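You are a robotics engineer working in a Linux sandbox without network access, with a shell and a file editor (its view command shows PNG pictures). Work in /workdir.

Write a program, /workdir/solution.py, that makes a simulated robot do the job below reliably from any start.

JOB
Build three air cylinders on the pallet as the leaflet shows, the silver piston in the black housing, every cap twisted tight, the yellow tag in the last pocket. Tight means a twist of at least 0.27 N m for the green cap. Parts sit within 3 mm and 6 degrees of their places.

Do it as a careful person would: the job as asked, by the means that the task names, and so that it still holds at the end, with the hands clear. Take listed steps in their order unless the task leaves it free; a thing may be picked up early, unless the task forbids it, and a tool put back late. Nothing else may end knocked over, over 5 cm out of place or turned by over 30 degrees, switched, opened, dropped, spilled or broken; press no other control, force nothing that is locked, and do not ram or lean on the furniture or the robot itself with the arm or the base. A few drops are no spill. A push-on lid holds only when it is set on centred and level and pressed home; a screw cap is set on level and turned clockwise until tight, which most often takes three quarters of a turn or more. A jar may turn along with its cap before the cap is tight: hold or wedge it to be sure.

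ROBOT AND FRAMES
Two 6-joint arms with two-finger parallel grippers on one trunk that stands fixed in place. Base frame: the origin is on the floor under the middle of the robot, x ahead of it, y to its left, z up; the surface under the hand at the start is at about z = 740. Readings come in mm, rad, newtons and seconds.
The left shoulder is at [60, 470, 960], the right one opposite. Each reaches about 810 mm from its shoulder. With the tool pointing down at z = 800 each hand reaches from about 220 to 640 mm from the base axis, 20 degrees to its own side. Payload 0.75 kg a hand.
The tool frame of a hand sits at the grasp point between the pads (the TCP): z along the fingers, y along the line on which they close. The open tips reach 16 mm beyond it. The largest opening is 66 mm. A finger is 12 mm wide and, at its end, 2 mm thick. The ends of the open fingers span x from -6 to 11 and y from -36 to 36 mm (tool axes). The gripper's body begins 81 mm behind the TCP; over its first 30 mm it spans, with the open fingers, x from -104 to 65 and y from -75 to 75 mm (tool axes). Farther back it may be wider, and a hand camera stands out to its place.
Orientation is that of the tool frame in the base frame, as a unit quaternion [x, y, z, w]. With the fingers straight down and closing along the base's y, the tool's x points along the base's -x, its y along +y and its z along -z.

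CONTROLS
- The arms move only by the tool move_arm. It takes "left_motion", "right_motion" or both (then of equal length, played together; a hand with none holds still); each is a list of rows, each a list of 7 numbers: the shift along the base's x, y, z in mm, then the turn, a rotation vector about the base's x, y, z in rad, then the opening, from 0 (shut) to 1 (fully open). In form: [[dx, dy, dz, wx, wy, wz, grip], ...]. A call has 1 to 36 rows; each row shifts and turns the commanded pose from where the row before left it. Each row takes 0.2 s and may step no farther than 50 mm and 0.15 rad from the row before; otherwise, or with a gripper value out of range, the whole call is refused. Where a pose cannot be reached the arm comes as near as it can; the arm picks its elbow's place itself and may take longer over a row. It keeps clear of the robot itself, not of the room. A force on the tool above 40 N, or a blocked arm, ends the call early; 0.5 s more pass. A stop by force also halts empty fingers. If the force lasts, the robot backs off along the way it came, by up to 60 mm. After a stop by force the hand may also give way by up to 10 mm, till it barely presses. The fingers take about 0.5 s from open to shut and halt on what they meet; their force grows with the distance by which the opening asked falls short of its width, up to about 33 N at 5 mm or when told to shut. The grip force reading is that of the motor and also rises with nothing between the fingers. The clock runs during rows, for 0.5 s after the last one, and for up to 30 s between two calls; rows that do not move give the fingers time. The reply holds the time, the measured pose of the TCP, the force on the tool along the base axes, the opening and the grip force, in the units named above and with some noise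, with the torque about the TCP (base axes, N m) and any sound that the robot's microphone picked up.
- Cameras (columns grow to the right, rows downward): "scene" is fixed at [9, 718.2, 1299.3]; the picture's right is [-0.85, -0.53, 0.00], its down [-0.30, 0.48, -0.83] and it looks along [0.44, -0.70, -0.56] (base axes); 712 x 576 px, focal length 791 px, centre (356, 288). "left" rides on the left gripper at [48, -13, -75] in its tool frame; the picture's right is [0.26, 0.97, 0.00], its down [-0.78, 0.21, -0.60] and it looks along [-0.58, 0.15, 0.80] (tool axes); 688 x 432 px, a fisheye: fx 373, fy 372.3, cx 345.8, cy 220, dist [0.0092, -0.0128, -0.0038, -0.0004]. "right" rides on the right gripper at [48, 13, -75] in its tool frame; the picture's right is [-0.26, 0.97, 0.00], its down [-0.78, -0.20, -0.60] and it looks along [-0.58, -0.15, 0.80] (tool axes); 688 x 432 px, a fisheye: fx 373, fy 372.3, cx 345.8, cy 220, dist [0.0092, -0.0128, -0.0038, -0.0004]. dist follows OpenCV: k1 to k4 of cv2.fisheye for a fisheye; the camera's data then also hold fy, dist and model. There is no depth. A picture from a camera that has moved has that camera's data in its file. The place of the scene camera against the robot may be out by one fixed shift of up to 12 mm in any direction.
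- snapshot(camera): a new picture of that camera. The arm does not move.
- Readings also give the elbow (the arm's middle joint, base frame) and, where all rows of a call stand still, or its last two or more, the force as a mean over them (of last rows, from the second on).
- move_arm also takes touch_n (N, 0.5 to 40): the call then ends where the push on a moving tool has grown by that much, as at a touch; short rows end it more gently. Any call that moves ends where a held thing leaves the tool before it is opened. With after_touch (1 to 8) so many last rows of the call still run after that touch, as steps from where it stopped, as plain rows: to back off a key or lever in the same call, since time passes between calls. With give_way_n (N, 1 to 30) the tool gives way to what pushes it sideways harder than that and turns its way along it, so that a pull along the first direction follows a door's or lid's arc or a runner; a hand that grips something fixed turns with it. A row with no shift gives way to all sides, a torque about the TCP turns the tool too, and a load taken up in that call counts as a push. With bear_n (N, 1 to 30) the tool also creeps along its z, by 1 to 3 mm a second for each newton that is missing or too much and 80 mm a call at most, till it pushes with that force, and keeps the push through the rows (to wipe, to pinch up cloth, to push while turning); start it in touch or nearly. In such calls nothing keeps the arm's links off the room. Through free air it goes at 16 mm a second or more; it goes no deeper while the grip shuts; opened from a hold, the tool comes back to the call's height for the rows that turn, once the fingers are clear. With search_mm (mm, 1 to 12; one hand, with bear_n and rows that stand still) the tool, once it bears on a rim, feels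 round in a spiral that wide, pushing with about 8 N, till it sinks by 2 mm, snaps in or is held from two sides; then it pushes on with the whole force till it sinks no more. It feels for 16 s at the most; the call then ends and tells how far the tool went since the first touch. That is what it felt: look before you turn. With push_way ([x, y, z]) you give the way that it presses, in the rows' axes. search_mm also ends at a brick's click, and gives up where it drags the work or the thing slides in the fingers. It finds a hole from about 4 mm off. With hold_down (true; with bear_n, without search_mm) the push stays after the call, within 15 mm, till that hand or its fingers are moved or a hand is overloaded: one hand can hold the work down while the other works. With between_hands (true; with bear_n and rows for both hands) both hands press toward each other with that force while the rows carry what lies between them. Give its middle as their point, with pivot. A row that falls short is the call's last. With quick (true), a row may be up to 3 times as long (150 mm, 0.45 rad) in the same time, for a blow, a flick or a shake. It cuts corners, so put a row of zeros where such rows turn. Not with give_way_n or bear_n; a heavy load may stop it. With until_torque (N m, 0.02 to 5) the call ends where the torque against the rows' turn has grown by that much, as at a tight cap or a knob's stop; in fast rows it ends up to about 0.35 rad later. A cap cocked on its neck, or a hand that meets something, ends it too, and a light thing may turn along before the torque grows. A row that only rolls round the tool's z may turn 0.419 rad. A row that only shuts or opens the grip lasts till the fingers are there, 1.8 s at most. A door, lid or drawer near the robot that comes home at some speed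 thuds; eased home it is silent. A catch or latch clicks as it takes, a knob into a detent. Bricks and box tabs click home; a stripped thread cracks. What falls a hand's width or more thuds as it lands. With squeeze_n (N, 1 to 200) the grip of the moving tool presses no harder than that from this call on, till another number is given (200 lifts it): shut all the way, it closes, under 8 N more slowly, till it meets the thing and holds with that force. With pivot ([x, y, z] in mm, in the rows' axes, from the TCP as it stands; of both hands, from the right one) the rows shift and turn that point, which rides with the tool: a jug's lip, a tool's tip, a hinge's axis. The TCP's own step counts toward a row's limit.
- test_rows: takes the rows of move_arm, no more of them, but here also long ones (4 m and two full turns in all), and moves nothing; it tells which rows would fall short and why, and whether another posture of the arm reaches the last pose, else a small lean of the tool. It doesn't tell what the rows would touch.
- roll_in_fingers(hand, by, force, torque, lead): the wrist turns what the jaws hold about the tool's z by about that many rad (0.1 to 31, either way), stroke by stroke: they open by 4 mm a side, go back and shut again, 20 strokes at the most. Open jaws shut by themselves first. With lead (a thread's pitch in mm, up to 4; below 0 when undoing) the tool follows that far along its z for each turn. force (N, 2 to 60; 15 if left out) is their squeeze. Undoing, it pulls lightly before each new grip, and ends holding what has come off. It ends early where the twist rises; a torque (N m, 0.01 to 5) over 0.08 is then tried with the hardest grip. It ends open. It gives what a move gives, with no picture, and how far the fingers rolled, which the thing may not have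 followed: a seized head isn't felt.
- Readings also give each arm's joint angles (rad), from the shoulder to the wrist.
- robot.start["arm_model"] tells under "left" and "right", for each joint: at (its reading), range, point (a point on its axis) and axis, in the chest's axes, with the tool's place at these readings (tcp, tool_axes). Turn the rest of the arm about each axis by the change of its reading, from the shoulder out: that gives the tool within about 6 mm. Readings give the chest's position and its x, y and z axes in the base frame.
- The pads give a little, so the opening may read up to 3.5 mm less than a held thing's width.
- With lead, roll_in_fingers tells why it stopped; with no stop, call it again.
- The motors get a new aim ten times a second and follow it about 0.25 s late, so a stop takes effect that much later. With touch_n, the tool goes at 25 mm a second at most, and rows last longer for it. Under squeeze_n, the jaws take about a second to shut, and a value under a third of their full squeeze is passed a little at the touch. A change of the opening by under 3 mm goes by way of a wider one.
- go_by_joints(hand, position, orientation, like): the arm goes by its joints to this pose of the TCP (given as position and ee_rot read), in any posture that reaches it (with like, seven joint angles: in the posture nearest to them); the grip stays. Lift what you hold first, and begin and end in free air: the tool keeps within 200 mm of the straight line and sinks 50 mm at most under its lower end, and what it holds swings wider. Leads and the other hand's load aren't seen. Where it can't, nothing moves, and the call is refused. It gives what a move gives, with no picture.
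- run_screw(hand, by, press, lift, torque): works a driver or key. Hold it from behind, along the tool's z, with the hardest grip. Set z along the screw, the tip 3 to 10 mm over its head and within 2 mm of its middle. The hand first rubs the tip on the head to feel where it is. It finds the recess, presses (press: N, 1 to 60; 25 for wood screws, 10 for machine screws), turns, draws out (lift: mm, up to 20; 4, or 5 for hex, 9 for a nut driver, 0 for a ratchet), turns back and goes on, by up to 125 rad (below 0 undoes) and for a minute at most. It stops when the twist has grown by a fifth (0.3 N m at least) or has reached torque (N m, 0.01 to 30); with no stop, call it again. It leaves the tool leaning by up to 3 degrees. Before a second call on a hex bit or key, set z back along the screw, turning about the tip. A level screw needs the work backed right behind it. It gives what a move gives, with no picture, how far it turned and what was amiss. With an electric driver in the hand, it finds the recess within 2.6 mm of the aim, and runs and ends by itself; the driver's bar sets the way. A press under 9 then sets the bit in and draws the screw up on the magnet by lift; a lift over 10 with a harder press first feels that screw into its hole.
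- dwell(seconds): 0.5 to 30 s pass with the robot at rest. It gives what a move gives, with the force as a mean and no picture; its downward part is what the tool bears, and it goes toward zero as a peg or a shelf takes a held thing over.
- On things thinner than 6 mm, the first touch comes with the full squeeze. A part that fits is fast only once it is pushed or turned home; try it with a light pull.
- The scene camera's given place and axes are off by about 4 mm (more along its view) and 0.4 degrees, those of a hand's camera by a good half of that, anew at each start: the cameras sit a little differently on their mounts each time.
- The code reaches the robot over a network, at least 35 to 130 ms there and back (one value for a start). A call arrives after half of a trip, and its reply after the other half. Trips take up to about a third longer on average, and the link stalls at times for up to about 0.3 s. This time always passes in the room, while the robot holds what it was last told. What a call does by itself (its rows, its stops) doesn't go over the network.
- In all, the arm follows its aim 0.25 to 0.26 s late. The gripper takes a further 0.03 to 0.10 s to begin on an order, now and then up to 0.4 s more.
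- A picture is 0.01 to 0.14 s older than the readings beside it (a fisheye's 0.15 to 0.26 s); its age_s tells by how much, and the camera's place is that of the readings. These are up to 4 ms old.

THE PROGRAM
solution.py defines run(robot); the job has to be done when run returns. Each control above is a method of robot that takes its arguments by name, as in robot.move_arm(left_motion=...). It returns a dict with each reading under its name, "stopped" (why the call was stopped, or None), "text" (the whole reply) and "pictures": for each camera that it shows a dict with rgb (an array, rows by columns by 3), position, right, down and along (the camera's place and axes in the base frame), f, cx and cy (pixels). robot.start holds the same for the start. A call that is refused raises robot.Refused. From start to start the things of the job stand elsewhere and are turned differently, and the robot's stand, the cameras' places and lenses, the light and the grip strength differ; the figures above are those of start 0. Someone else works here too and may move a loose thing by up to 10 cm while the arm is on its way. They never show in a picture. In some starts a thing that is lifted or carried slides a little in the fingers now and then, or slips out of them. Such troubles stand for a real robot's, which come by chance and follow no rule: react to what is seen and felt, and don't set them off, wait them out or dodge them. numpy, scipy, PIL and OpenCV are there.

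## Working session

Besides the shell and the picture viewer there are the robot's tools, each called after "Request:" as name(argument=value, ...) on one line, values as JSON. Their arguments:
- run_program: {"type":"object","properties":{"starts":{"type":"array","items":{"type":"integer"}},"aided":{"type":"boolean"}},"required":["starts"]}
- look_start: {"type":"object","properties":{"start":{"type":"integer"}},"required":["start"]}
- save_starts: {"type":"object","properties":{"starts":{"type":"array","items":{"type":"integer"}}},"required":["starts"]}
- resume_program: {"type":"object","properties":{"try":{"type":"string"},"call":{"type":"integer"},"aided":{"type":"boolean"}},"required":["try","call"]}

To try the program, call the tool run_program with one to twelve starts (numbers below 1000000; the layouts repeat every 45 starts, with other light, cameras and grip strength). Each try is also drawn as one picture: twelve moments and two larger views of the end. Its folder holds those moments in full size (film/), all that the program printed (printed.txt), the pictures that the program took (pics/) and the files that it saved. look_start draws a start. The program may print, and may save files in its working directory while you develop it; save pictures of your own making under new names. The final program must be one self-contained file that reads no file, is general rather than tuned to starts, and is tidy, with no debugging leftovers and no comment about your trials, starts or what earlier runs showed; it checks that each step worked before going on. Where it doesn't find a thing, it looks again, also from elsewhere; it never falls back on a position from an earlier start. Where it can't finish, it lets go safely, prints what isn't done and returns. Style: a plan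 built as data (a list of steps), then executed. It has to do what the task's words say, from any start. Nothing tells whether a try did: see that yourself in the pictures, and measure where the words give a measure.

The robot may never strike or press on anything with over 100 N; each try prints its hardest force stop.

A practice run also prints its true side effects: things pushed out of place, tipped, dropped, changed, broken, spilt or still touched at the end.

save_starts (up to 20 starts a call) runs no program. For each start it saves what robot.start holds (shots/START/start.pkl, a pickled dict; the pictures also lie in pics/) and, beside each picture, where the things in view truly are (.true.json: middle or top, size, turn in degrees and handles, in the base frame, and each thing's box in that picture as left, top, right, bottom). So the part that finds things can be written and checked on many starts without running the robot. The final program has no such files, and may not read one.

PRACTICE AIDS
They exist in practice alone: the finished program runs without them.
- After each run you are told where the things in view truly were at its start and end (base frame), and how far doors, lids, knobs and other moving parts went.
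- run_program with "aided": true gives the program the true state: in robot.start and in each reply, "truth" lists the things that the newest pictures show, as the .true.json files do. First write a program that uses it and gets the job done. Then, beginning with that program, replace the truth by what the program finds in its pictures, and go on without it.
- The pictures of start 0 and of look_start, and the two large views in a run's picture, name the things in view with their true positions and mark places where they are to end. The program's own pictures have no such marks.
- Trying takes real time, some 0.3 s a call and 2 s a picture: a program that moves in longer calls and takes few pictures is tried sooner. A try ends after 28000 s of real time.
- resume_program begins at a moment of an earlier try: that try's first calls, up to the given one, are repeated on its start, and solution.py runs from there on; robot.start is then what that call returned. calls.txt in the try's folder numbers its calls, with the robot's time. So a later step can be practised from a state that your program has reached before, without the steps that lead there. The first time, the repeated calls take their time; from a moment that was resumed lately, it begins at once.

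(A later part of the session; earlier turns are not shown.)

Request:
run_program(starts=[11,56,101,146,191,236], aided=true)

```text
start 11: the program ran to its end; ended at 121 s after 101 calls; force stops 2, the hardest at 40 N; side effects: none; picture: runs/017_start11/film.png
truly, at the start (base frame, mm): assembly pallet middle [430.0, 10.0, 757.0], turned -90.0 degrees; red housing middle [329.0, -8.0, 752.0], turned 13.0 degrees; black piston middle [387.0, -200.0, 750.0], turned 124.0 degrees; bronze spring middle [541.0, 112.0, 748.0], turned 105.0 degrees; black housing middle [229.0, -65.0, 752.0], turned -88.0 degrees; silver piston middle [456.0, -130.0, 764.0], turned 48.0 degrees; bronze spring middle [562.0, -35.0, 748.0], turned 103.0 degrees; silver housing middle [265.0, 58.0, 752.0], turned -74.0 degrees; black piston middle [525.0, -48.0, 750.0], turned -96.0 degrees; bronze spring middle [306.0, 112.0, 748.0], turned 174.0 degrees; yellow data tag middle [253.0, 171.0, 749.0], turned -92.0 degrees; green cap middle [329.0, 176.0, 765.0], turned -86.0 degrees; green cap middle [401.0, 181.0, 765.0], turned -86.0 degrees; green cap middle [473.0, 187.0, 765.0], turned -86.0 degrees; cap holder middle [401.0, 181.0, 752.0], turned -86.0 degrees; red t-shirt middle [483.0, 368.0, 764.0]
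truly, at the end (base frame, mm): assembly pallet middle [430.0, 10.0, 757.0], turned -90.0 degrees; red housing middle [465.0, 70.0, 783.0], turned -39.0 degrees; black piston middle [387.0, -200.0, 750.0], turned 124.0 degrees; bronze spring middle [541.0, 112.0, 748.0], turned 105.0 degrees; black housing middle [229.0, -65.0, 752.0], turned -88.0 degrees; silver piston middle [456.0, -130.0, 764.0], turned 48.0 degrees; bronze spring middle [562.0, -35.0, 748.0], turned 103.0 degrees; silver housing middle [265.0, 58.0, 752.0], turned -74.0 degrees; black piston middle [525.0, -48.0, 750.0], turned -96.0 degrees; bronze spring middle [306.0, 112.0, 748.0], turned 174.0 degrees; yellow data tag middle [253.0, 171.0, 749.0], turned -92.0 degrees; green cap middle [465.0, 70.0, 796.0], turned -158.0 degrees; green cap middle [401.0, 181.0, 765.0], turned -86.0 degrees; green cap middle [473.0, 187.0, 765.0], turned -86.0 degrees; cap holder middle [401.0, 181.0, 752.0], turned -86.0 degrees; piston holder middle [406.0, -139.0, 750.0], turned -92.0 degrees

start 56: the program ran to its end; ended at 122 s after 99 calls; force stops 2, the hardest at 43 N; side effects: none; picture: runs/017_start56/film.png
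truly, at the start (base frame, mm): assembly pallet middle [430.0, 10.0, 757.0], turned -90.0 degrees; red housing middle [329.0, -8.0, 752.0], turned 13.0 degrees; black piston middle [387.0, -200.0, 750.0], turned 124.0 degrees; bronze spring middle [541.0, 112.0, 748.0], turned 105.0 degrees; black housing middle [229.0, -64.0, 752.0], turned -88.0 degrees; silver piston middle [456.0, -130.0, 764.0], turned 48.0 degrees; bronze spring middle [562.0, -35.0, 748.0], turned 103.0 degrees; silver housing middle [265.0, 58.0, 752.0], turned -74.0 degrees; black piston middle [525.0, -48.0, 750.0], turned -96.0 degrees; bronze spring middle [306.0, 112.0, 748.0], turned 174.0 degrees; yellow data tag middle [253.0, 171.0, 749.0], turned -92.0 degrees; green cap middle [329.0, 176.0, 765.0], turned -86.0 degrees; green cap middle [401.0, 181.0, 765.0], turned -86.0 degrees; green cap middle [473.0, 187.0, 765.0], turned -86.0 degrees; piston holder middle [406.0, -139.0, 750.0], turned -92.0 degrees; cap holder middle [401.0, 181.0, 752.0], turned -86.0 degrees
truly, at the end (base frame, mm): assembly pallet middle [422.0, 38.0, 757.0], turned -98.0 degrees; red housing middle [464.0, 93.0, 783.0], turned -35.0 degrees; black piston middle [387.0, -200.0, 750.0], turned 124.0 degrees; bronze spring middle [541.0, 112.0, 748.0], turned 105.0 degrees; black housing middle [229.0, -64.0, 752.0], turned -88.0 degrees; silver piston middle [456.0, -130.0, 764.0], turned 48.0 degrees; bronze spring middle [562.0, -35.0, 748.0], turned 103.0 degrees; silver housing middle [265.0, 58.0, 752.0], turned -74.0 degrees; black piston middle [525.0, -48.0, 750.0], turned -96.0 degrees; bronze spring middle [306.0, 112.0, 748.0], turned 174.0 degrees; yellow data tag middle [253.0,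 171.0, 749.0], turned -92.0 degrees; green cap middle [464.0, 93.0, 796.0], turned -155.0 degrees; green cap middle [401.0, 181.0, 765.0], turned -86.0 degrees; green cap middle [473.0, 187.0, 765.0], turned -86.0 degrees; cap holder middle [401.0, 181.0, 752.0], turned -86.0 degrees; piston holder middle [406.0, -139.0, 750.0], turned -92.0 degrees

start 101: the program ran to its end; ended at 134 s after 110 calls; force stops 0; side effects: none; picture: runs/017_start101/film.png
truly, at the start (base frame, mm): assembly pallet middle [430.0, 10.0, 757.0], turned -90.0 degrees; red housing middle [329.0, -8.0, 752.0], turned 13.0 degrees; black piston middle [387.0, -200.0, 750.0], turned 124.0 degrees; bronze spring middle [541.0, 112.0, 748.0], turned 105.0 degrees; black housing middle [229.0, -65.0, 752.0], turned -88.0 degrees; silver piston middle [456.0, -130.0, 764.0], turned 48.0 degrees; bronze spring middle [562.0, -35.0, 748.0], turned 103.0 degrees; silver housing middle [265.0, 58.0, 752.0], turned -74.0 degrees; black piston middle [525.0, -48.0, 750.0], turned -96.0 degrees; bronze spring middle [306.0, 112.0, 748.0], turned 174.0 degrees; yellow data tag middle [253.0, 171.0, 749.0], turned -92.0 degrees; green cap middle [329.0, 176.0, 765.0], turned -86.0 degrees; green cap middle [401.0, 181.0, 765.0], turned -86.0 degrees; green cap middle [473.0, 187.0, 765.0], turned -86.0 degrees; piston holder middle [406.0, -139.0, 750.0], turned -92.0 degrees; cap holder middle [401.0, 181.0, 752.0], turned -86.0 degrees
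truly, at the end (base frame, mm): assembly pallet middle [430.0, 10.0, 757.0], turned -90.0 degrees; red housing middle [466.0, 69.0, 783.0], turned -75.0 degrees; black piston middle [387.0, -200.0, 750.0], turned 124.0 degrees; bronze spring middle [541.0, 112.0, 748.0], turned 105.0 degrees; black housing middle [229.0, -65.0, 752.0], turned -88.0 degrees; silver piston middle [456.0, -130.0, 764.0], turned 48.0 degrees; bronze spring middle [562.0, -35.0, 748.0], turned 103.0 degrees; silver housing middle [265.0, 58.0, 752.0], turned -74.0 degrees; black piston middle [525.0, -48.0, 750.0], turned -96.0 degrees; bronze spring middle [306.0, 112.0, 748.0], turned 174.0 degrees; yellow data tag middle [253.0, 171.0, 749.0], turned -92.0 degrees; green cap middle [466.0, 69.0, 796.0], turned 165.0 degrees; green cap middle [401.0, 181.0, 765.0], turned -86.0 degrees; green cap middle [473.0, 187.0, 765.0], turned -86.0 degrees; cap holder middle [401.0, 181.0, 752.0], turned -86.0 degrees; piston holder middle [406.0, -139.0, 750.0], turned -92.0 degrees

start 146: the program ran to its end; ended at 119 s after 100 calls; force stops 0; side effects: none; picture: runs/017_start146/film.png
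truly, at the start (base frame, mm): assembly pallet middle [430.0, 10.0, 757.0], turned -90.0 degrees; red housing middle [329.0, -8.0, 752.0], turned 13.0 degrees; black piston middle [387.0, -200.0, 750.0], turned 124.0 degrees; bronze spring middle [541.0, 112.0, 748.0], turned 105.0 degrees; black housing middle [229.0, -64.0, 752.0], turned -88.0 degrees; silver piston middle [456.0, -130.0, 764.0], turned 48.0 degrees; bronze spring middle [562.0, -35.0, 748.0], turned 103.0 degrees; silver housing middle [265.0, 58.0, 752.0], turned -74.0 degrees; black piston middle [525.0, -48.0, 750.0], turned -96.0 degrees; bronze spring middle [306.0, 112.0, 748.0], turned 174.0 degrees; yellow data tag middle [253.0, 171.0, 749.0], turned -92.0 degrees; green cap middle [329.0, 176.0, 765.0], turned -86.0 degrees; green cap middle [401.0, 181.0, 765.0], turned -86.0 degrees; green cap middle [473.0, 187.0, 765.0], turned -86.0 degrees; piston holder middle [406.0, -139.0, 750.0], turned -92.0 degrees; cap holder middle [401.0, 181.0, 752.0], turned -86.0 degrees
truly, at the end (base frame, mm): assembly pallet middle [488.0, 74.0, 757.0], turned -87.0 degrees; red housing middle [520.0, 136.0, 783.0], turned -4.0 degrees; black piston middle [387.0, -200.0, 750.0], turned 124.0 degrees; bronze spring middle [557.0, 120.0, 748.0], turned 65.0 degrees; black housing middle [229.0, -64.0, 752.0], turned -88.0 degrees; silver piston middle [456.0, -130.0, 764.0], turned 48.0 degrees; bronze spring middle [562.0, -35.0, 748.0], turned 103.0 degrees; silver housing middle [265.0, 58.0, 752.0], turned -74.0 degrees; black piston middle [525.0, -48.0, 750.0], turned -96.0 degrees; bronze spring middle [306.0, 112.0, 748.0], turned 174.0 degrees; yellow data tag middle [253.0, 171.0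, 749.0], turned -92.0 degrees; green cap middle [520.0, 136.0, 796.0], turned -116.0 degrees; green cap middle [401.0, 182.0, 765.0], turned -85.0 degrees; green cap middle [472.0, 188.0, 765.0], turned -85.0 degrees; cap holder middle [401.0, 182.0, 752.0], turned -85.0 degrees; leaflet middle [740.0, 48.0, 873.0], turned -95.0 degrees

start 191: the program ran to its end; ended at 119 s after 97 calls; force stops 0; side effects: none; picture: runs/017_start191/film.png
truly, at the start (base frame, mm): assembly pallet middle [430.0, 10.0, 757.0], turned -90.0 degrees; red housing middle [329.0, -8.0, 752.0], turned 13.0 degrees; black piston middle [387.0, -200.0, 750.0], turned 124.0 degrees; bronze spring middle [541.0, 112.0, 748.0], turned 105.0 degrees; black housing middle [229.0, -64.0, 752.0], turned -88.0 degrees; silver piston middle [456.0, -130.0, 764.0], turned 48.0 degrees; bronze spring middle [562.0, -35.0, 748.0], turned 103.0 degrees; silver housing middle [265.0, 58.0, 752.0], turned -74.0 degrees; black piston middle [525.0, -48.0, 750.0], turned -96.0 degrees; bronze spring middle [306.0, 112.0, 748.0], turned 174.0 degrees; yellow data tag middle [253.0, 171.0, 749.0], turned -92.0 degrees; green cap middle [329.0, 176.0, 765.0], turned -86.0 degrees; green cap middle [401.0, 181.0, 765.0], turned -86.0 degrees; green cap middle [473.0, 187.0, 765.0], turned -86.0 degrees; piston holder middle [406.0, -139.0, 750.0], turned -92.0 degrees; cap holder middle [401.0, 181.0, 752.0], turned -86.0 degrees
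truly, at the end (base frame, mm): assembly pallet middle [430.0, 10.0, 757.0], turned -90.0 degrees; red housing middle [464.0, 70.0, 783.0], turned -61.0 degrees; black piston middle [387.0, -200.0, 750.0], turned 124.0 degrees; bronze spring middle [541.0, 112.0, 748.0], turned 105.0 degrees; black housing middle [229.0, -64.0, 752.0], turned -88.0 degrees; silver piston middle [456.0, -130.0, 764.0], turned 48.0 degrees; bronze spring middle [562.0, -35.0, 748.0], turned 103.0 degrees; silver housing middle [265.0, 58.0, 752.0], turned -74.0 degrees; black piston middle [525.0, -48.0, 750.0], turned -96.0 degrees; bronze spring middle [306.0, 112.0, 748.0], turned 174.0 degrees; yellow data tag middle [253.0, 171.0, 749.0], turned -92.0 degrees; green cap middle [464.0, 70.0, 796.0], turned -175.0 degrees; green cap middle [401.0, 181.0, 765.0], turned -86.0 degrees; green cap middle [473.0, 187.0, 765.0], turned -86.0 degrees; cap holder middle [401.0, 181.0, 752.0], turned -86.0 degrees; piston holder middle [406.0, -139.0, 750.0], turned -92.0 degrees

start 236: the program ran to its end; ended at 128 s after 102 calls; force stops 0; side effects: none; picture: runs/017_start236/film.png
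truly, at the start (base frame, mm): assembly pallet middle [430.0, 10.0, 757.0], turned -90.0 degrees; red housing middle [329.0, -8.0, 752.0], turned 13.0 degrees; black piston middle [387.0, -200.0, 750.0], turned 124.0 degrees; bronze spring middle [541.0, 112.0, 748.0], turned 105.0 degrees; black housing middle [229.0, -65.0, 752.0], turned -88.0 degrees; silver piston middle [456.0, -130.0, 764.0], turned 48.0 degrees; bronze spring middle [562.0, -35.0, 748.0], turned 103.0 degrees; silver housing middle [265.0, 58.0, 752.0], turned -74.0 degrees; black piston middle [525.0, -48.0, 750.0], turned -96.0 degrees; bronze spring middle [306.0, 112.0, 748.0], turned 174.0 degrees; yellow data tag middle [253.0, 171.0, 749.0], turned -92.0 degrees; green cap middle [329.0, 176.0, 765.0], turned -86.0 degrees; green cap middle [401.0, 181.0, 765.0], turned -86.0 degrees; green cap middle [473.0, 187.0, 765.0], turned -86.0 degrees; cap holder middle [401.0, 181.0, 752.0], turned -86.0 degrees; piston holder middle [406.0, -139.0, 750.0], turned -92.0 degrees
truly, at the end (base frame, mm): assembly pallet middle [514.0, 93.0, 757.0], turned -81.0 degrees; red housing middle [540.0, 157.0, 783.0], turned 0.0 degrees; black piston middle [387.0, -200.0, 750.0], turned 124.0 degrees; bronze spring middle [581.0, 129.0, 748.0], turned 33.0 degrees; black housing middle [229.0, -65.0, 752.0], turned -88.0 degrees; silver piston middle [456.0, -130.0, 764.0], turned 48.0 degrees; bronze spring middle [562.0, -35.0, 748.0], turned 103.0 degrees; silver housing middle [265.0, 58.0, 752.0], turned -74.0 degrees; black piston middle [525.0, -48.0, 750.0], turned -96.0 degrees; bronze spring middle [306.0, 112.0, 748.0], turned 174.0 degrees; yellow data tag middle [253.0, 171.0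, 749.0], turned -92.0 degrees; green cap middle [540.0, 157.0, 796.0], turned -111.0 degrees; green cap middle [400.0, 189.0, 765.0], turned -81.0 degrees; green cap middle [471.0, 200.0, 765.0], turned -82.0 degrees; cap holder middle [401.0, 190.0, 752.0], turned -81.0 degrees; leaflet middle [740.0, 48.0, 873.0], turned -95.0 degrees
```

```bash
cd /workdir; for s in 11 56 101 146 191 236; do echo == $s $(grep -a TICKET runs/017_start$s/log.txt); sed -n '/yaws/,$p' runs/017_start$s/log.txt | grep -a 'STROKE\|twist\|THETA\|shift\|^stopped' | sed 's/left tip\|right tip\|None//g; s/  */ /g; s/w 3[0-9.]* [0-9.]*//' | cut -c1-260 ; done
```

```text
== 11 TICKET 0
 THETA 0.0 housing [465.0, 69.0, 783.0] 28.0 0 pallet [430.0, 10.0, 757.0] -90.0
STROKE 16 56 (0, 0) (0, 0) 
73 twist [464.88 69.58 801.38] hl [10.36 -0.6 ]  F [-4.5 4.7 16.5] M [0. 0.09 0.14] 
 shift [-1.26 0.64 -1.22] dq [ -3.13 20.39 -8.1 1.84 9.47 -19.53]
 THETA 40.0 housing [465.0, 69.0, 783.0] 13.0 0 pallet [430.0, 10.0, 757.0] -90.0
STROKE 30 28 (0, 0) (0, 0) 
77 twist [464.16 69.86 801.17] hl [-16.65 -0.43]  F [-6.8 6.4 27.5] M [ 0.09 -0.1 0.18] 
 shift [-0.85 0.62 -0.71] dq [ -2.64 53.19 8.43 0.36 7.67 -23.62]
 THETA 51.0 housing [464.0, 70.0, 783.0] -3.0 0 pallet [430.0, 10.0, 757.0] -90.0
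STROKE 32 20 (0, 0) (0, 0) 0.16
81 twist [464.48 69.88 801.69] hl [-18.49 0.24]  F [-4. 4.6 0.5] M [-0.14 -0.11 -0.04] stopped in row 3 (left hand): the torque grew by the amount asked; the commanded pose is now the measured one
 shift [ 0.03 0.38 -0.12] dq [ 0. -22.95 -10. 0. 0. 0. ]
stopped in ro(left hand): the torque grew by the amount asked; the commanded pose is now the measured one
 THETA 53.0 housing [465.0, 70.0, 783.0] -3.0 0 pallet [430.0, 10.0, 757.0] -90.0
STROKE 32 20 (0, 0) (0, 0) 0.19
85 twist [464.16 70. 801.7 ] hl [-21.88 0.2 ]  F [-1.8 2.5 3. ] M [-0.03 0.02 -0.04] stopped in row 3 (left hand): the torque grew by the amount asked; the commanded pose is now the measured one
 shift [-0.31 0.27 -0.2 ] dq [ -0. -22.94 -10. 0. -0. -0. ]
stopped in ro(left hand): the torque grew by the amount asked; the commanded pose is now the measured one
 THETA 54.0 housing [465.0, 70.0, 783.0] -5.0 0 pallet [430.0, 10.0, 757.0] -90.0
STROKE 32 20 (0, 0) (0, 0) 0.22
89 twist [464.02 69.29 801.79] hl [-33.71 0.26]  F [-4.6 4.4 2.1] M [-0.09 -0.09 0. ] stopped in row 5 (left hand): the torque grew by the amount asked; the commanded pose is now the measured one
 shift [-0.17 -0.59 -0.1 ] dq [ 0. -22.97 -10. -0. -0. -0. ]
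stopped in row 5 (left hand): the torque grew by the amount asked; the commanded pose is now the measured one
 THETA 57.0 housing [464.0, 70.0, 783.0] -14.0 0 pallet [430.0, 10.0, 757.0] -90.0
STROKE 32 20 (0, 0) (0, 0) 0.25
93 twist [464.06 69.47 801.91] hl [-45.28 0.17]  F [-7.3 7.7 0.8] M [-0.18 -0.14 -0.01] stopped in row 4 (left hand): the force on the tool passed its limit at 40 N (the readings are from after the stop); the commanded pose is now the measured one
 shift [0.02 0.28 0.01] dq [ 0. -22.97 -10. 0. 0. -0. ]
stopped in row 4 (left hand): the force on the tool passed its limit at 40 N (the readings are from after the stop); the commanded pose is now the measured one
 THETA 60.0 housing [465.0, 70.0, 783.0] -23.0 0 pallet [430.0, 10.0, 757.0] -90.0
STROKE 32 20 (0, 0) (0, 0) 0.28
97 twist [464.54 69.69 801.63] hl [-60.77 0.02]  F [-4.4 5.5 1.7] M [-0.1 -0.1 -0.03] stopped in row 5 (left hand): the force on the tool passed its limit at 40 N (the readings are from after the stop); the commanded pose is now the measured one
 shift [ 0.61 0.42 -0.38] dq [ 0. -22.97 -10. 0. 0. -0. ]
stopped in row 5 (left hand): the force on the tool passed its limit at 40 N (the readings are from after the stop); the commanded pose is now the measured one
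 THETA 59.0 housing [465.0, 70.0, 783.0] -39.0 0 pallet [430.0, 10.0, 757.0] -90.0
 THETA 59.0 housing [465.0, 70.0, 783.0] -39.0 0 pallet [430.0, 10.0, 757.0] -90.0
== 56 TICKET 2
 THETA 0.0 housing [465.0, 69.0, 783.0] 29.0 0 pallet [430.0, 10.0, 757.0] -90.0
STROKE 16 56 (0, 0) (0, 0) 
75 twist [464.75 70.94 801.66] hl [10.66 -0.6 ]  F [-6.6 6. 12.5] M [-0.15 -0.12 0.15] 
 shift [-1.22 1.8 -2.41] dq [ -1.96 16.91 -5.46 3.72 4.68 -24.57]
 THETA 39.0 housing [464.0, 70.0, 783.0] 13.0 0 pallet [430.0, 10.0, 757.0] -90.0
STROKE 30 28 (0, 0) (0, 0) 
79 twist [464.49 70.25 801.32] hl [-16.1 -0.18]  F [-8.7 8.8 26.5] M [-0.02 -0.2 0.18] 
 shift [-0.29 -0.42 -0.72] dq [ -2. 53.24 7.9 -1.12 13.16 -30.41]
 THETA 54.0 housing [464.0, 70.0, 783.0] 1.0 1 pallet [430.0, 10.0, 757.0] -90.0
STROKE 30 24 (-5, 0) (0, 0) 
83 twist [459.36 71.96 801.13] hl [-38.68 -1.11]  F [ 9.9 -10.4 34.6] M [0.28 0.1 0.22] 
 shift [-5.04 2.31 -2.24] dq [ 0.37 55.8 9.34 1.63 8.83 -30.44]
 THETA 55.0 housing [463.0, 70.0, 783.0] -11.0 0 pallet [429.0, 10.0, 757.0] -90.0
STROKE 30 24 (-9, 0) (0, 0) 
87 twist [456.17 78.48 801.21] hl [-61.2 -2.26]  F [-1.8 -5.6 32.4] M [0.06 0.27 0.27] 
 shift [-2.95 6.53 -0.89] dq [-28.27 57.29 17.89 -11.77 4.87 -36.31]
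 THETA 56.0 housing [461.0, 73.0, 783.0] -23.0 0 pallet [427.0, 12.0, 757.0] -89.0
STROKE 30 24 (-13, 0) (0, 0) 
91 twist [456.36 87.69 802.52] hl [-68.91 -4.02]  F [-7.4 8.3 1. ] M [ 0.01 -0.09 -0.01] stopped in row 4 (left hand): the force on the tool passed its limit at 40 N (the readings are from after the stop); the commanded pose is now the measured one
 shift [0.04 9.53 0.45] dq [ 0. -22.25 -10. 0. -0. 0. ]
stopped in row 4 (left hand): the force on the tool passed its limit at 40 N (the readings are from after the stop); the commanded pose is now the measured one
 THETA 61.0 housing [461.0, 82.0, 784.0] -27.0 0 pallet [422.0, 24.0, 757.0] -93.0
STROKE 30 24 (-13, 0) (0, 0) 0.27
95 twist [460.38 100.2 802.66] hl [-75.24 -6.56]  F [-9.1 9.6 -0.3] M [-0.09 -0.21 -0.03] stopped in row 3 (left hand): the force on the tool passed its limit at 43 N (the readings are from after the stop); the commanded pose is now the measured one
 shift [ 4.2 12.75 0.03] dq [ 0. -22.04 -10. 0. -0. 0. ]
stopped in ro(left hand): the force on the tool passed its limit at 43 N (the readings are from after the stop); the commanded pose is now the measured one
 THETA 60.0 housing [464.0, 94.0, 784.0] -35.0 0 pallet [422.0, 38.0, 757.0] -98.0
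 THETA 60.0 housing [464.0, 93.0, 783.0] -35.0 0 pallet [422.0, 38.0, 757.0] -98.0
== 101 TICKET 3
 THETA 0.0 housing [465.0, 69.0, 783.0] 30.0 0 pallet [430.0, 10.0, 757.0] -90.0
STROKE 16 56 (0, 0) (0, 0) 
72 twist [465.22 71.35 802.02] hl [10.38 -0.47]  F [-9. 7.9 15. ] M [-0.12 -0.08 0.13] 
 shift [ 0.05 1.48 -0.31] dq [ 0.34 17.23 0.93 1.1 1.01 -18.35]
 THETA 40.0 housing [465.0, 70.0, 783.0] 15.0 0 pallet [430.0, 10.0, 757.0] -90.0
STROKE 30 28 (0, 0) (0, 0) 
76 twist [465.3 70.72 801.53] hl [-16.4 -0.47]  F [-10.8 10.1 26.7] M [-0.15 -0.07 0.22] 
 shift [-0.42 0.14 -0.9 ] dq [ -2.75 46.39 20.77 2.68 -1.21 -27.68]
 THETA 50.0 housing [464.0, 70.0, 783.0] -2.0 0 pallet [430.0, 10.0, 757.0] -90.0
STROKE 30 28 (0, 0) (0, 0) 
85 twist [470.16 65.31 801.29] hl [-51.08 0.01] w 29.8 0.1 F [-5.4 5.6 30.6] M [0.06 0. 0.23] 
 shift [ 1.26 1.26 -1.2 ] dq [ 2.65 45.89 19.99 4.32 -0.47 -32.03]
 THETA 57.0 housing [465.0, 71.0, 783.0] -22.0 0 pallet [430.0, 10.0, 757.0] -90.0
STROKE 30 28 (0, 0) (0, 0) 
93 twist [472.06 60.79 801.44] hl [-50.32 0.52] w 23.6 0.1 F [-4. 5.3 31.9] M [ 0.11 -0.01 0.24] 
 shift [ 1.23 1.25 -1.07] dq [ 2.14 43.95 23.84 6.14 -4.74 -38.17]
 THETA 60.0 housing [466.0, 70.0, 783.0] -44.0 1 pallet [430.0, 10.0, 757.0] -90.0
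STROKE 30 28 (0, 0) (0, 0) 
102 twist [476.08 60.75 801.38] hl [-50.85 0.32] w 17.3 0.0 F [ 2.4 -1.7 34. ] M [0.4 0.13 0.21] 
 shift [ 2.14 2.81 -1.69] dq [ 6.99 47.03 15.27 2.74 -0.66 -25.66]
 THETA 61.0 housing [466.0, 70.0, 783.0] -60.0 1 pallet [430.0, 10.0, 757.0] -90.0
STROKE 30 24 (0, 0) (0, 0) 0.27
106 twist [473.53 58.71 801.44] hl [-73.26 0.99] w 17.6 0.2 F [ 11.3 -11.6 32. ] M [0.41 0.16 0.13] 
 shift [ 1.91 0.74 -2.77] dq [ 4.53 43.31 19.48 8.2 5. -24.59]
 THETA 61.0 housing [466.0, 69.0, 783.0] -74.0 1 pallet [430.0, 10.0, 757.0] -90.0
 THETA 60.0 housing [466.0, 69.0, 783.0] -75.0 0 pallet [430.0, 10.0, 757.0] -90.0
== 146 TICKET 4
 THETA 0.0 housing [465.0, 70.0, 783.0] 29.0 0 pallet [430.0, 10.0, 757.0] -90.0
STROKE 16 56 (0, 0) (0, 0) 
71 twist [464.05 70.56 801.83] hl [10.26 -0.31]  F [-5.2 4.9 13.1] M [-0.08 -0.19 0.13] 
 shift [-0. 0.61 -0.51] dq [ -1.8 13.42 7.74 3.31 -2.16 -23.76]
 THETA 43.0 housing [464.0, 70.0, 783.0] 17.0 0 pallet [430.0, 10.0, 757.0] -90.0
STROKE 30 28 (0, 0) (0, 0) 
75 twist [464.2 70.89 801.23] hl [-15.95 -0.18]  F [-8.4 8. 24.3] M [-0.14 -0.15 0.19] 
 shift [ 0.19 0.36 -1.42] dq [ -1.9 48.17 15.35 2.35 6.07 -37.28]
 THETA 52.0 housing [464.0, 70.0, 783.0] 0.0 0 pallet [430.0, 10.0, 757.0] -90.0
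STROKE 30 24 (0, -7) (0, 0) 
84 twist [471.75 64.3 801.34] hl [-5.96 -0.87] w 26.3 4.4 F [ 5.5 3.5 32.5] M [0.86 0.19 0.12] 
 shift [-2.02 -3.2 -0.53] dq [ 58.91 48.68 6.25 23.35 -3.09 -24.2 ]
 THETA 52.0 housing [465.0, 65.0, 783.0] -10.0 1 pallet [429.0, 8.0, 757.0] -91.0
STROKE 30 24 (0, 7) (0, 0) 
88 twist [480.7 71.68 801.19] hl [-30.03 0.37] w 25.8 4.0 F [-2.7 -8.5 29.4] M [-0.14 0.57 0.16] 
 shift [10.33 10.14 -1.23] dq [-61.37 51.71 12.22 -24.92 11.43 -19.59]
 THETA 52.0 housing [469.0, 73.0, 783.0] -13.0 1 pallet [430.0, 14.0, 757.0] -92.0
STROKE 30 24 (0, 11) (0, 0) 
92 twist [517.55 104.64 802.45] hl [-50.34 0.87] w 25.2 0.6 F [ 12.2 -18.8 28.9] M [0.03 0.6 0.26] 
 shift [39.59 36.53 0.08] dq [-43.55 37.12 32.11 -11.85 4.68 -32.12]
 THETA 52.0 housing [502.0, 110.0, 783.0] -11.0 0 pallet [465.0, 50.0, 757.0] -91.0
STROKE 30 24 (0, 11) (0, 0) 0.27
96 twist [546.56 134.49 803.2 ] hl [-71.14 0.58] w 24.5 0.1 F [ 5.3 -9.5 25.6] M [0.07 0.38 0.18] 
 shift [30.74 32.71 -2.34] dq [-29.42 31.66 25.92 -0.12 3.36 -24.93]
 THETA 52.0 housing [520.0, 136.0, 784.0] -5.0 2 pallet [488.0, 74.0, 757.0] -87.0
 THETA 52.0 housing [520.0, 136.0, 783.0] -4.0 0 pallet [488.0, 74.0, 757.0] -87.0
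== 191 TICKET 5
 THETA -1.0 housing [466.0, 69.0, 783.0] 28.0 0 pallet [430.0, 10.0, 757.0] -90.0
STROKE 16 56 (0, 0) (0, 0) 
73 twist [466.23 72.65 801.07] hl [10.75 -0.55]  F [ 6.5 -5.9 13.3] M [0.09 0.25 0.14] 
 shift [-0.19 2.93 -2.9 ] dq [ 0.29 8.91 8.52 5.13 -7.91 -19.91]
 THETA 37.0 housing [465.0, 70.0, 783.0] 12.0 0 pallet [430.0, 10.0, 757.0] -90.0
STROKE 30 28 (0, 0) (0, 0) 
77 twist [466.8 71.64 800.73] hl [-15.44 -0.25]  F [-8.8 7.8 24.8] M [-0.25 -0.07 0.26] 
 shift [ 0.63 -0.77 -0.62] dq [ -2.23 44.44 25.34 3.19 0.47 -35.39]
 THETA 50.0 housing [464.0, 70.0, 783.0] -1.0 0 pallet [430.0, 10.0, 757.0] -90.0
STROKE 30 24 (0, 0) (0.15, 0) 
81 twist [467.11 70.73 800.86] hl [-37.97 0.24]  F [ 9.7 -11.2 28. ] M [0.06 0.4 0.18] 
 shift [ 0.08 -0.57 -1.62] dq [ -4.07 48.73 13.92 3.04 10.73 -32.34]
 THETA 52.0 housing [464.0, 70.0, 783.0] -22.0 0 pallet [430.0, 10.0, 757.0] -90.0
STROKE 30 24 (0, 0) (0.3, 0) 
85 twist [468.35 68.61 800.57] hl [-60.6 0.86]  F [ 6.8 -7.2 28.5] M [0.01 0.28 0.23] 
 shift [ 0.32 -2.03 -1.21] dq [ -5.57 45.16 21.41 -0.16 8.56 -34.82]
 THETA 54.0 housing [464.0, 70.0, 783.0] -43.0 1 pallet [430.0, 10.0, 757.0] -90.0
STROKE 30 24 (0, 0) (0.45, 0) 
89 twist [467.09 63.98 800.88] hl [-83.65 1.35]  F [ 11.9 -14.6 29. ] M [0.32 0.59 0.16] 
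 shift [-1.26 -4.52 -0.6 ] dq [-11.33 46.79 18.45 0.49 12.41 -27.23]
 THETA 53.0 housing [464.0, 69.0, 783.0] -56.0 1 pallet [430.0, 10.0, 757.0] -90.0
STROKE 30 24 (0, 0) (0.45, 0) 0.27
93 twist [465.04 58.35 800.95] hl [-106.98 1.67]  F [ 8.8 -11.9 30.9] M [0.56 0.52 0.08] 
 shift [-3.43 -5.57 -1.8 ] dq [-11.96 38.41 30.94 -3.41 -0.77 -22.27]
 THETA 54.0 housing [464.0, 69.0, 783.0] -61.0 1 pallet [430.0, 10.0, 757.0] -90.0
 THETA 54.0 housing [464.0, 70.0, 783.0] -61.0 0 pallet [430.0, 10.0, 757.0] -90.0
== 236 TICKET 1
 THETA 0.0 housing [465.0, 69.0, 783.0] 28.0 0 pallet [430.0, 10.0, 757.0] -90.0
STROKE 16 56 (0, 0) (0, 0) 
78 twist [465.95 70.05 801.65] hl [ 9.99 -0.76]  F [ 3.1 -3. 17. ] M [0.36 0.2 0.12] 
 shift [-2.03 1.35 -4.01] dq [ -4.91 8.9 5.14 6.04 -3.81 -21.02]
 THETA 38.0 housing [464.0, 70.0, 783.0] 12.0 0 pallet [430.0, 10.0, 757.0] -90.0
STROKE 30 28 (0, 0) (0, 0) 
82 twist [465.65 69.13 801.19] hl [-16.68 -0.16]  F [-11.4 10.3 28.5] M [ 0.03 -0.1 0.21] 
 shift [-0.44 -0.45 -0.83] dq [ -5.82 50.85 12.66 6.71 8.39 -34.27]
 THETA 50.0 housing [464.0, 70.0, 783.0] -3.0 0 pallet [430.0, 10.0, 757.0] -90.0
STROKE 30 24 (0, 5) (0, 0) 
86 twist [470.58 71.09 801.41] hl [-39.61 1.13]  F [ 1.9 -11.5 31.9] M [-0.31 0.81 0.26] 
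 shift [ 4.52 2.61 -0.33] dq [-51.26 52.12 12.34 -18.45 16.46 -35.76]
 THETA 51.0 housing [465.0, 75.0, 783.0] -8.0 1 pallet [429.0, 15.0, 757.0] -91.0
STROKE 30 24 (0, 9) (0, 0) 
90 twist [496.12 90.55 802.43] hl [-60.65 1.77]  F [ 10.5 -17.4 29.7] M [0.04 0.64 0.27] 
 shift [25.92 20.3 -1.42] dq [-50.28 43.18 16.09 -9.25 21.94 -41.67]
 THETA 52.0 housing [483.0, 96.0, 783.0] -8.0 0 pallet [449.0, 36.0, 757.0] -90.0
STROKE 30 24 (0, 13) (0, 0) 
94 twist [535.29 127.14 803.87] hl [-81.2 1.24]  F [ 9.2 -12.4 27.8] M [0.2 0.64 0.25] 
 shift [38.52 37.74 0.17] dq [-26.79 44.2 3.44 4.08 22.91 -31.53]
 THETA 52.0 housing [521.0, 139.0, 783.0] -4.0 1 pallet [491.0, 76.0, 757.0] -85.0
STROKE 30 24 (0, 13) (0, 0) 0.27
98 twist [553.57 139.18 804.63] hl [-103.54 1.09]  F [ 6.4 -9. 26.6] M [0.49 0.54 0.17] 
 shift [17.97 12.49 -0.39] dq [-21.06 37.37 10.63 9.28 20.02 -28.32]
 THETA 52.0 housing [540.0, 158.0, 783.0] -1.0 1 pallet [514.0, 93.0, 757.0] -81.0
 THETA 51.0 housing [540.0, 157.0, 783.0] 0.0 0 pallet [514.0, 93.0, 757.0] -81.0
```

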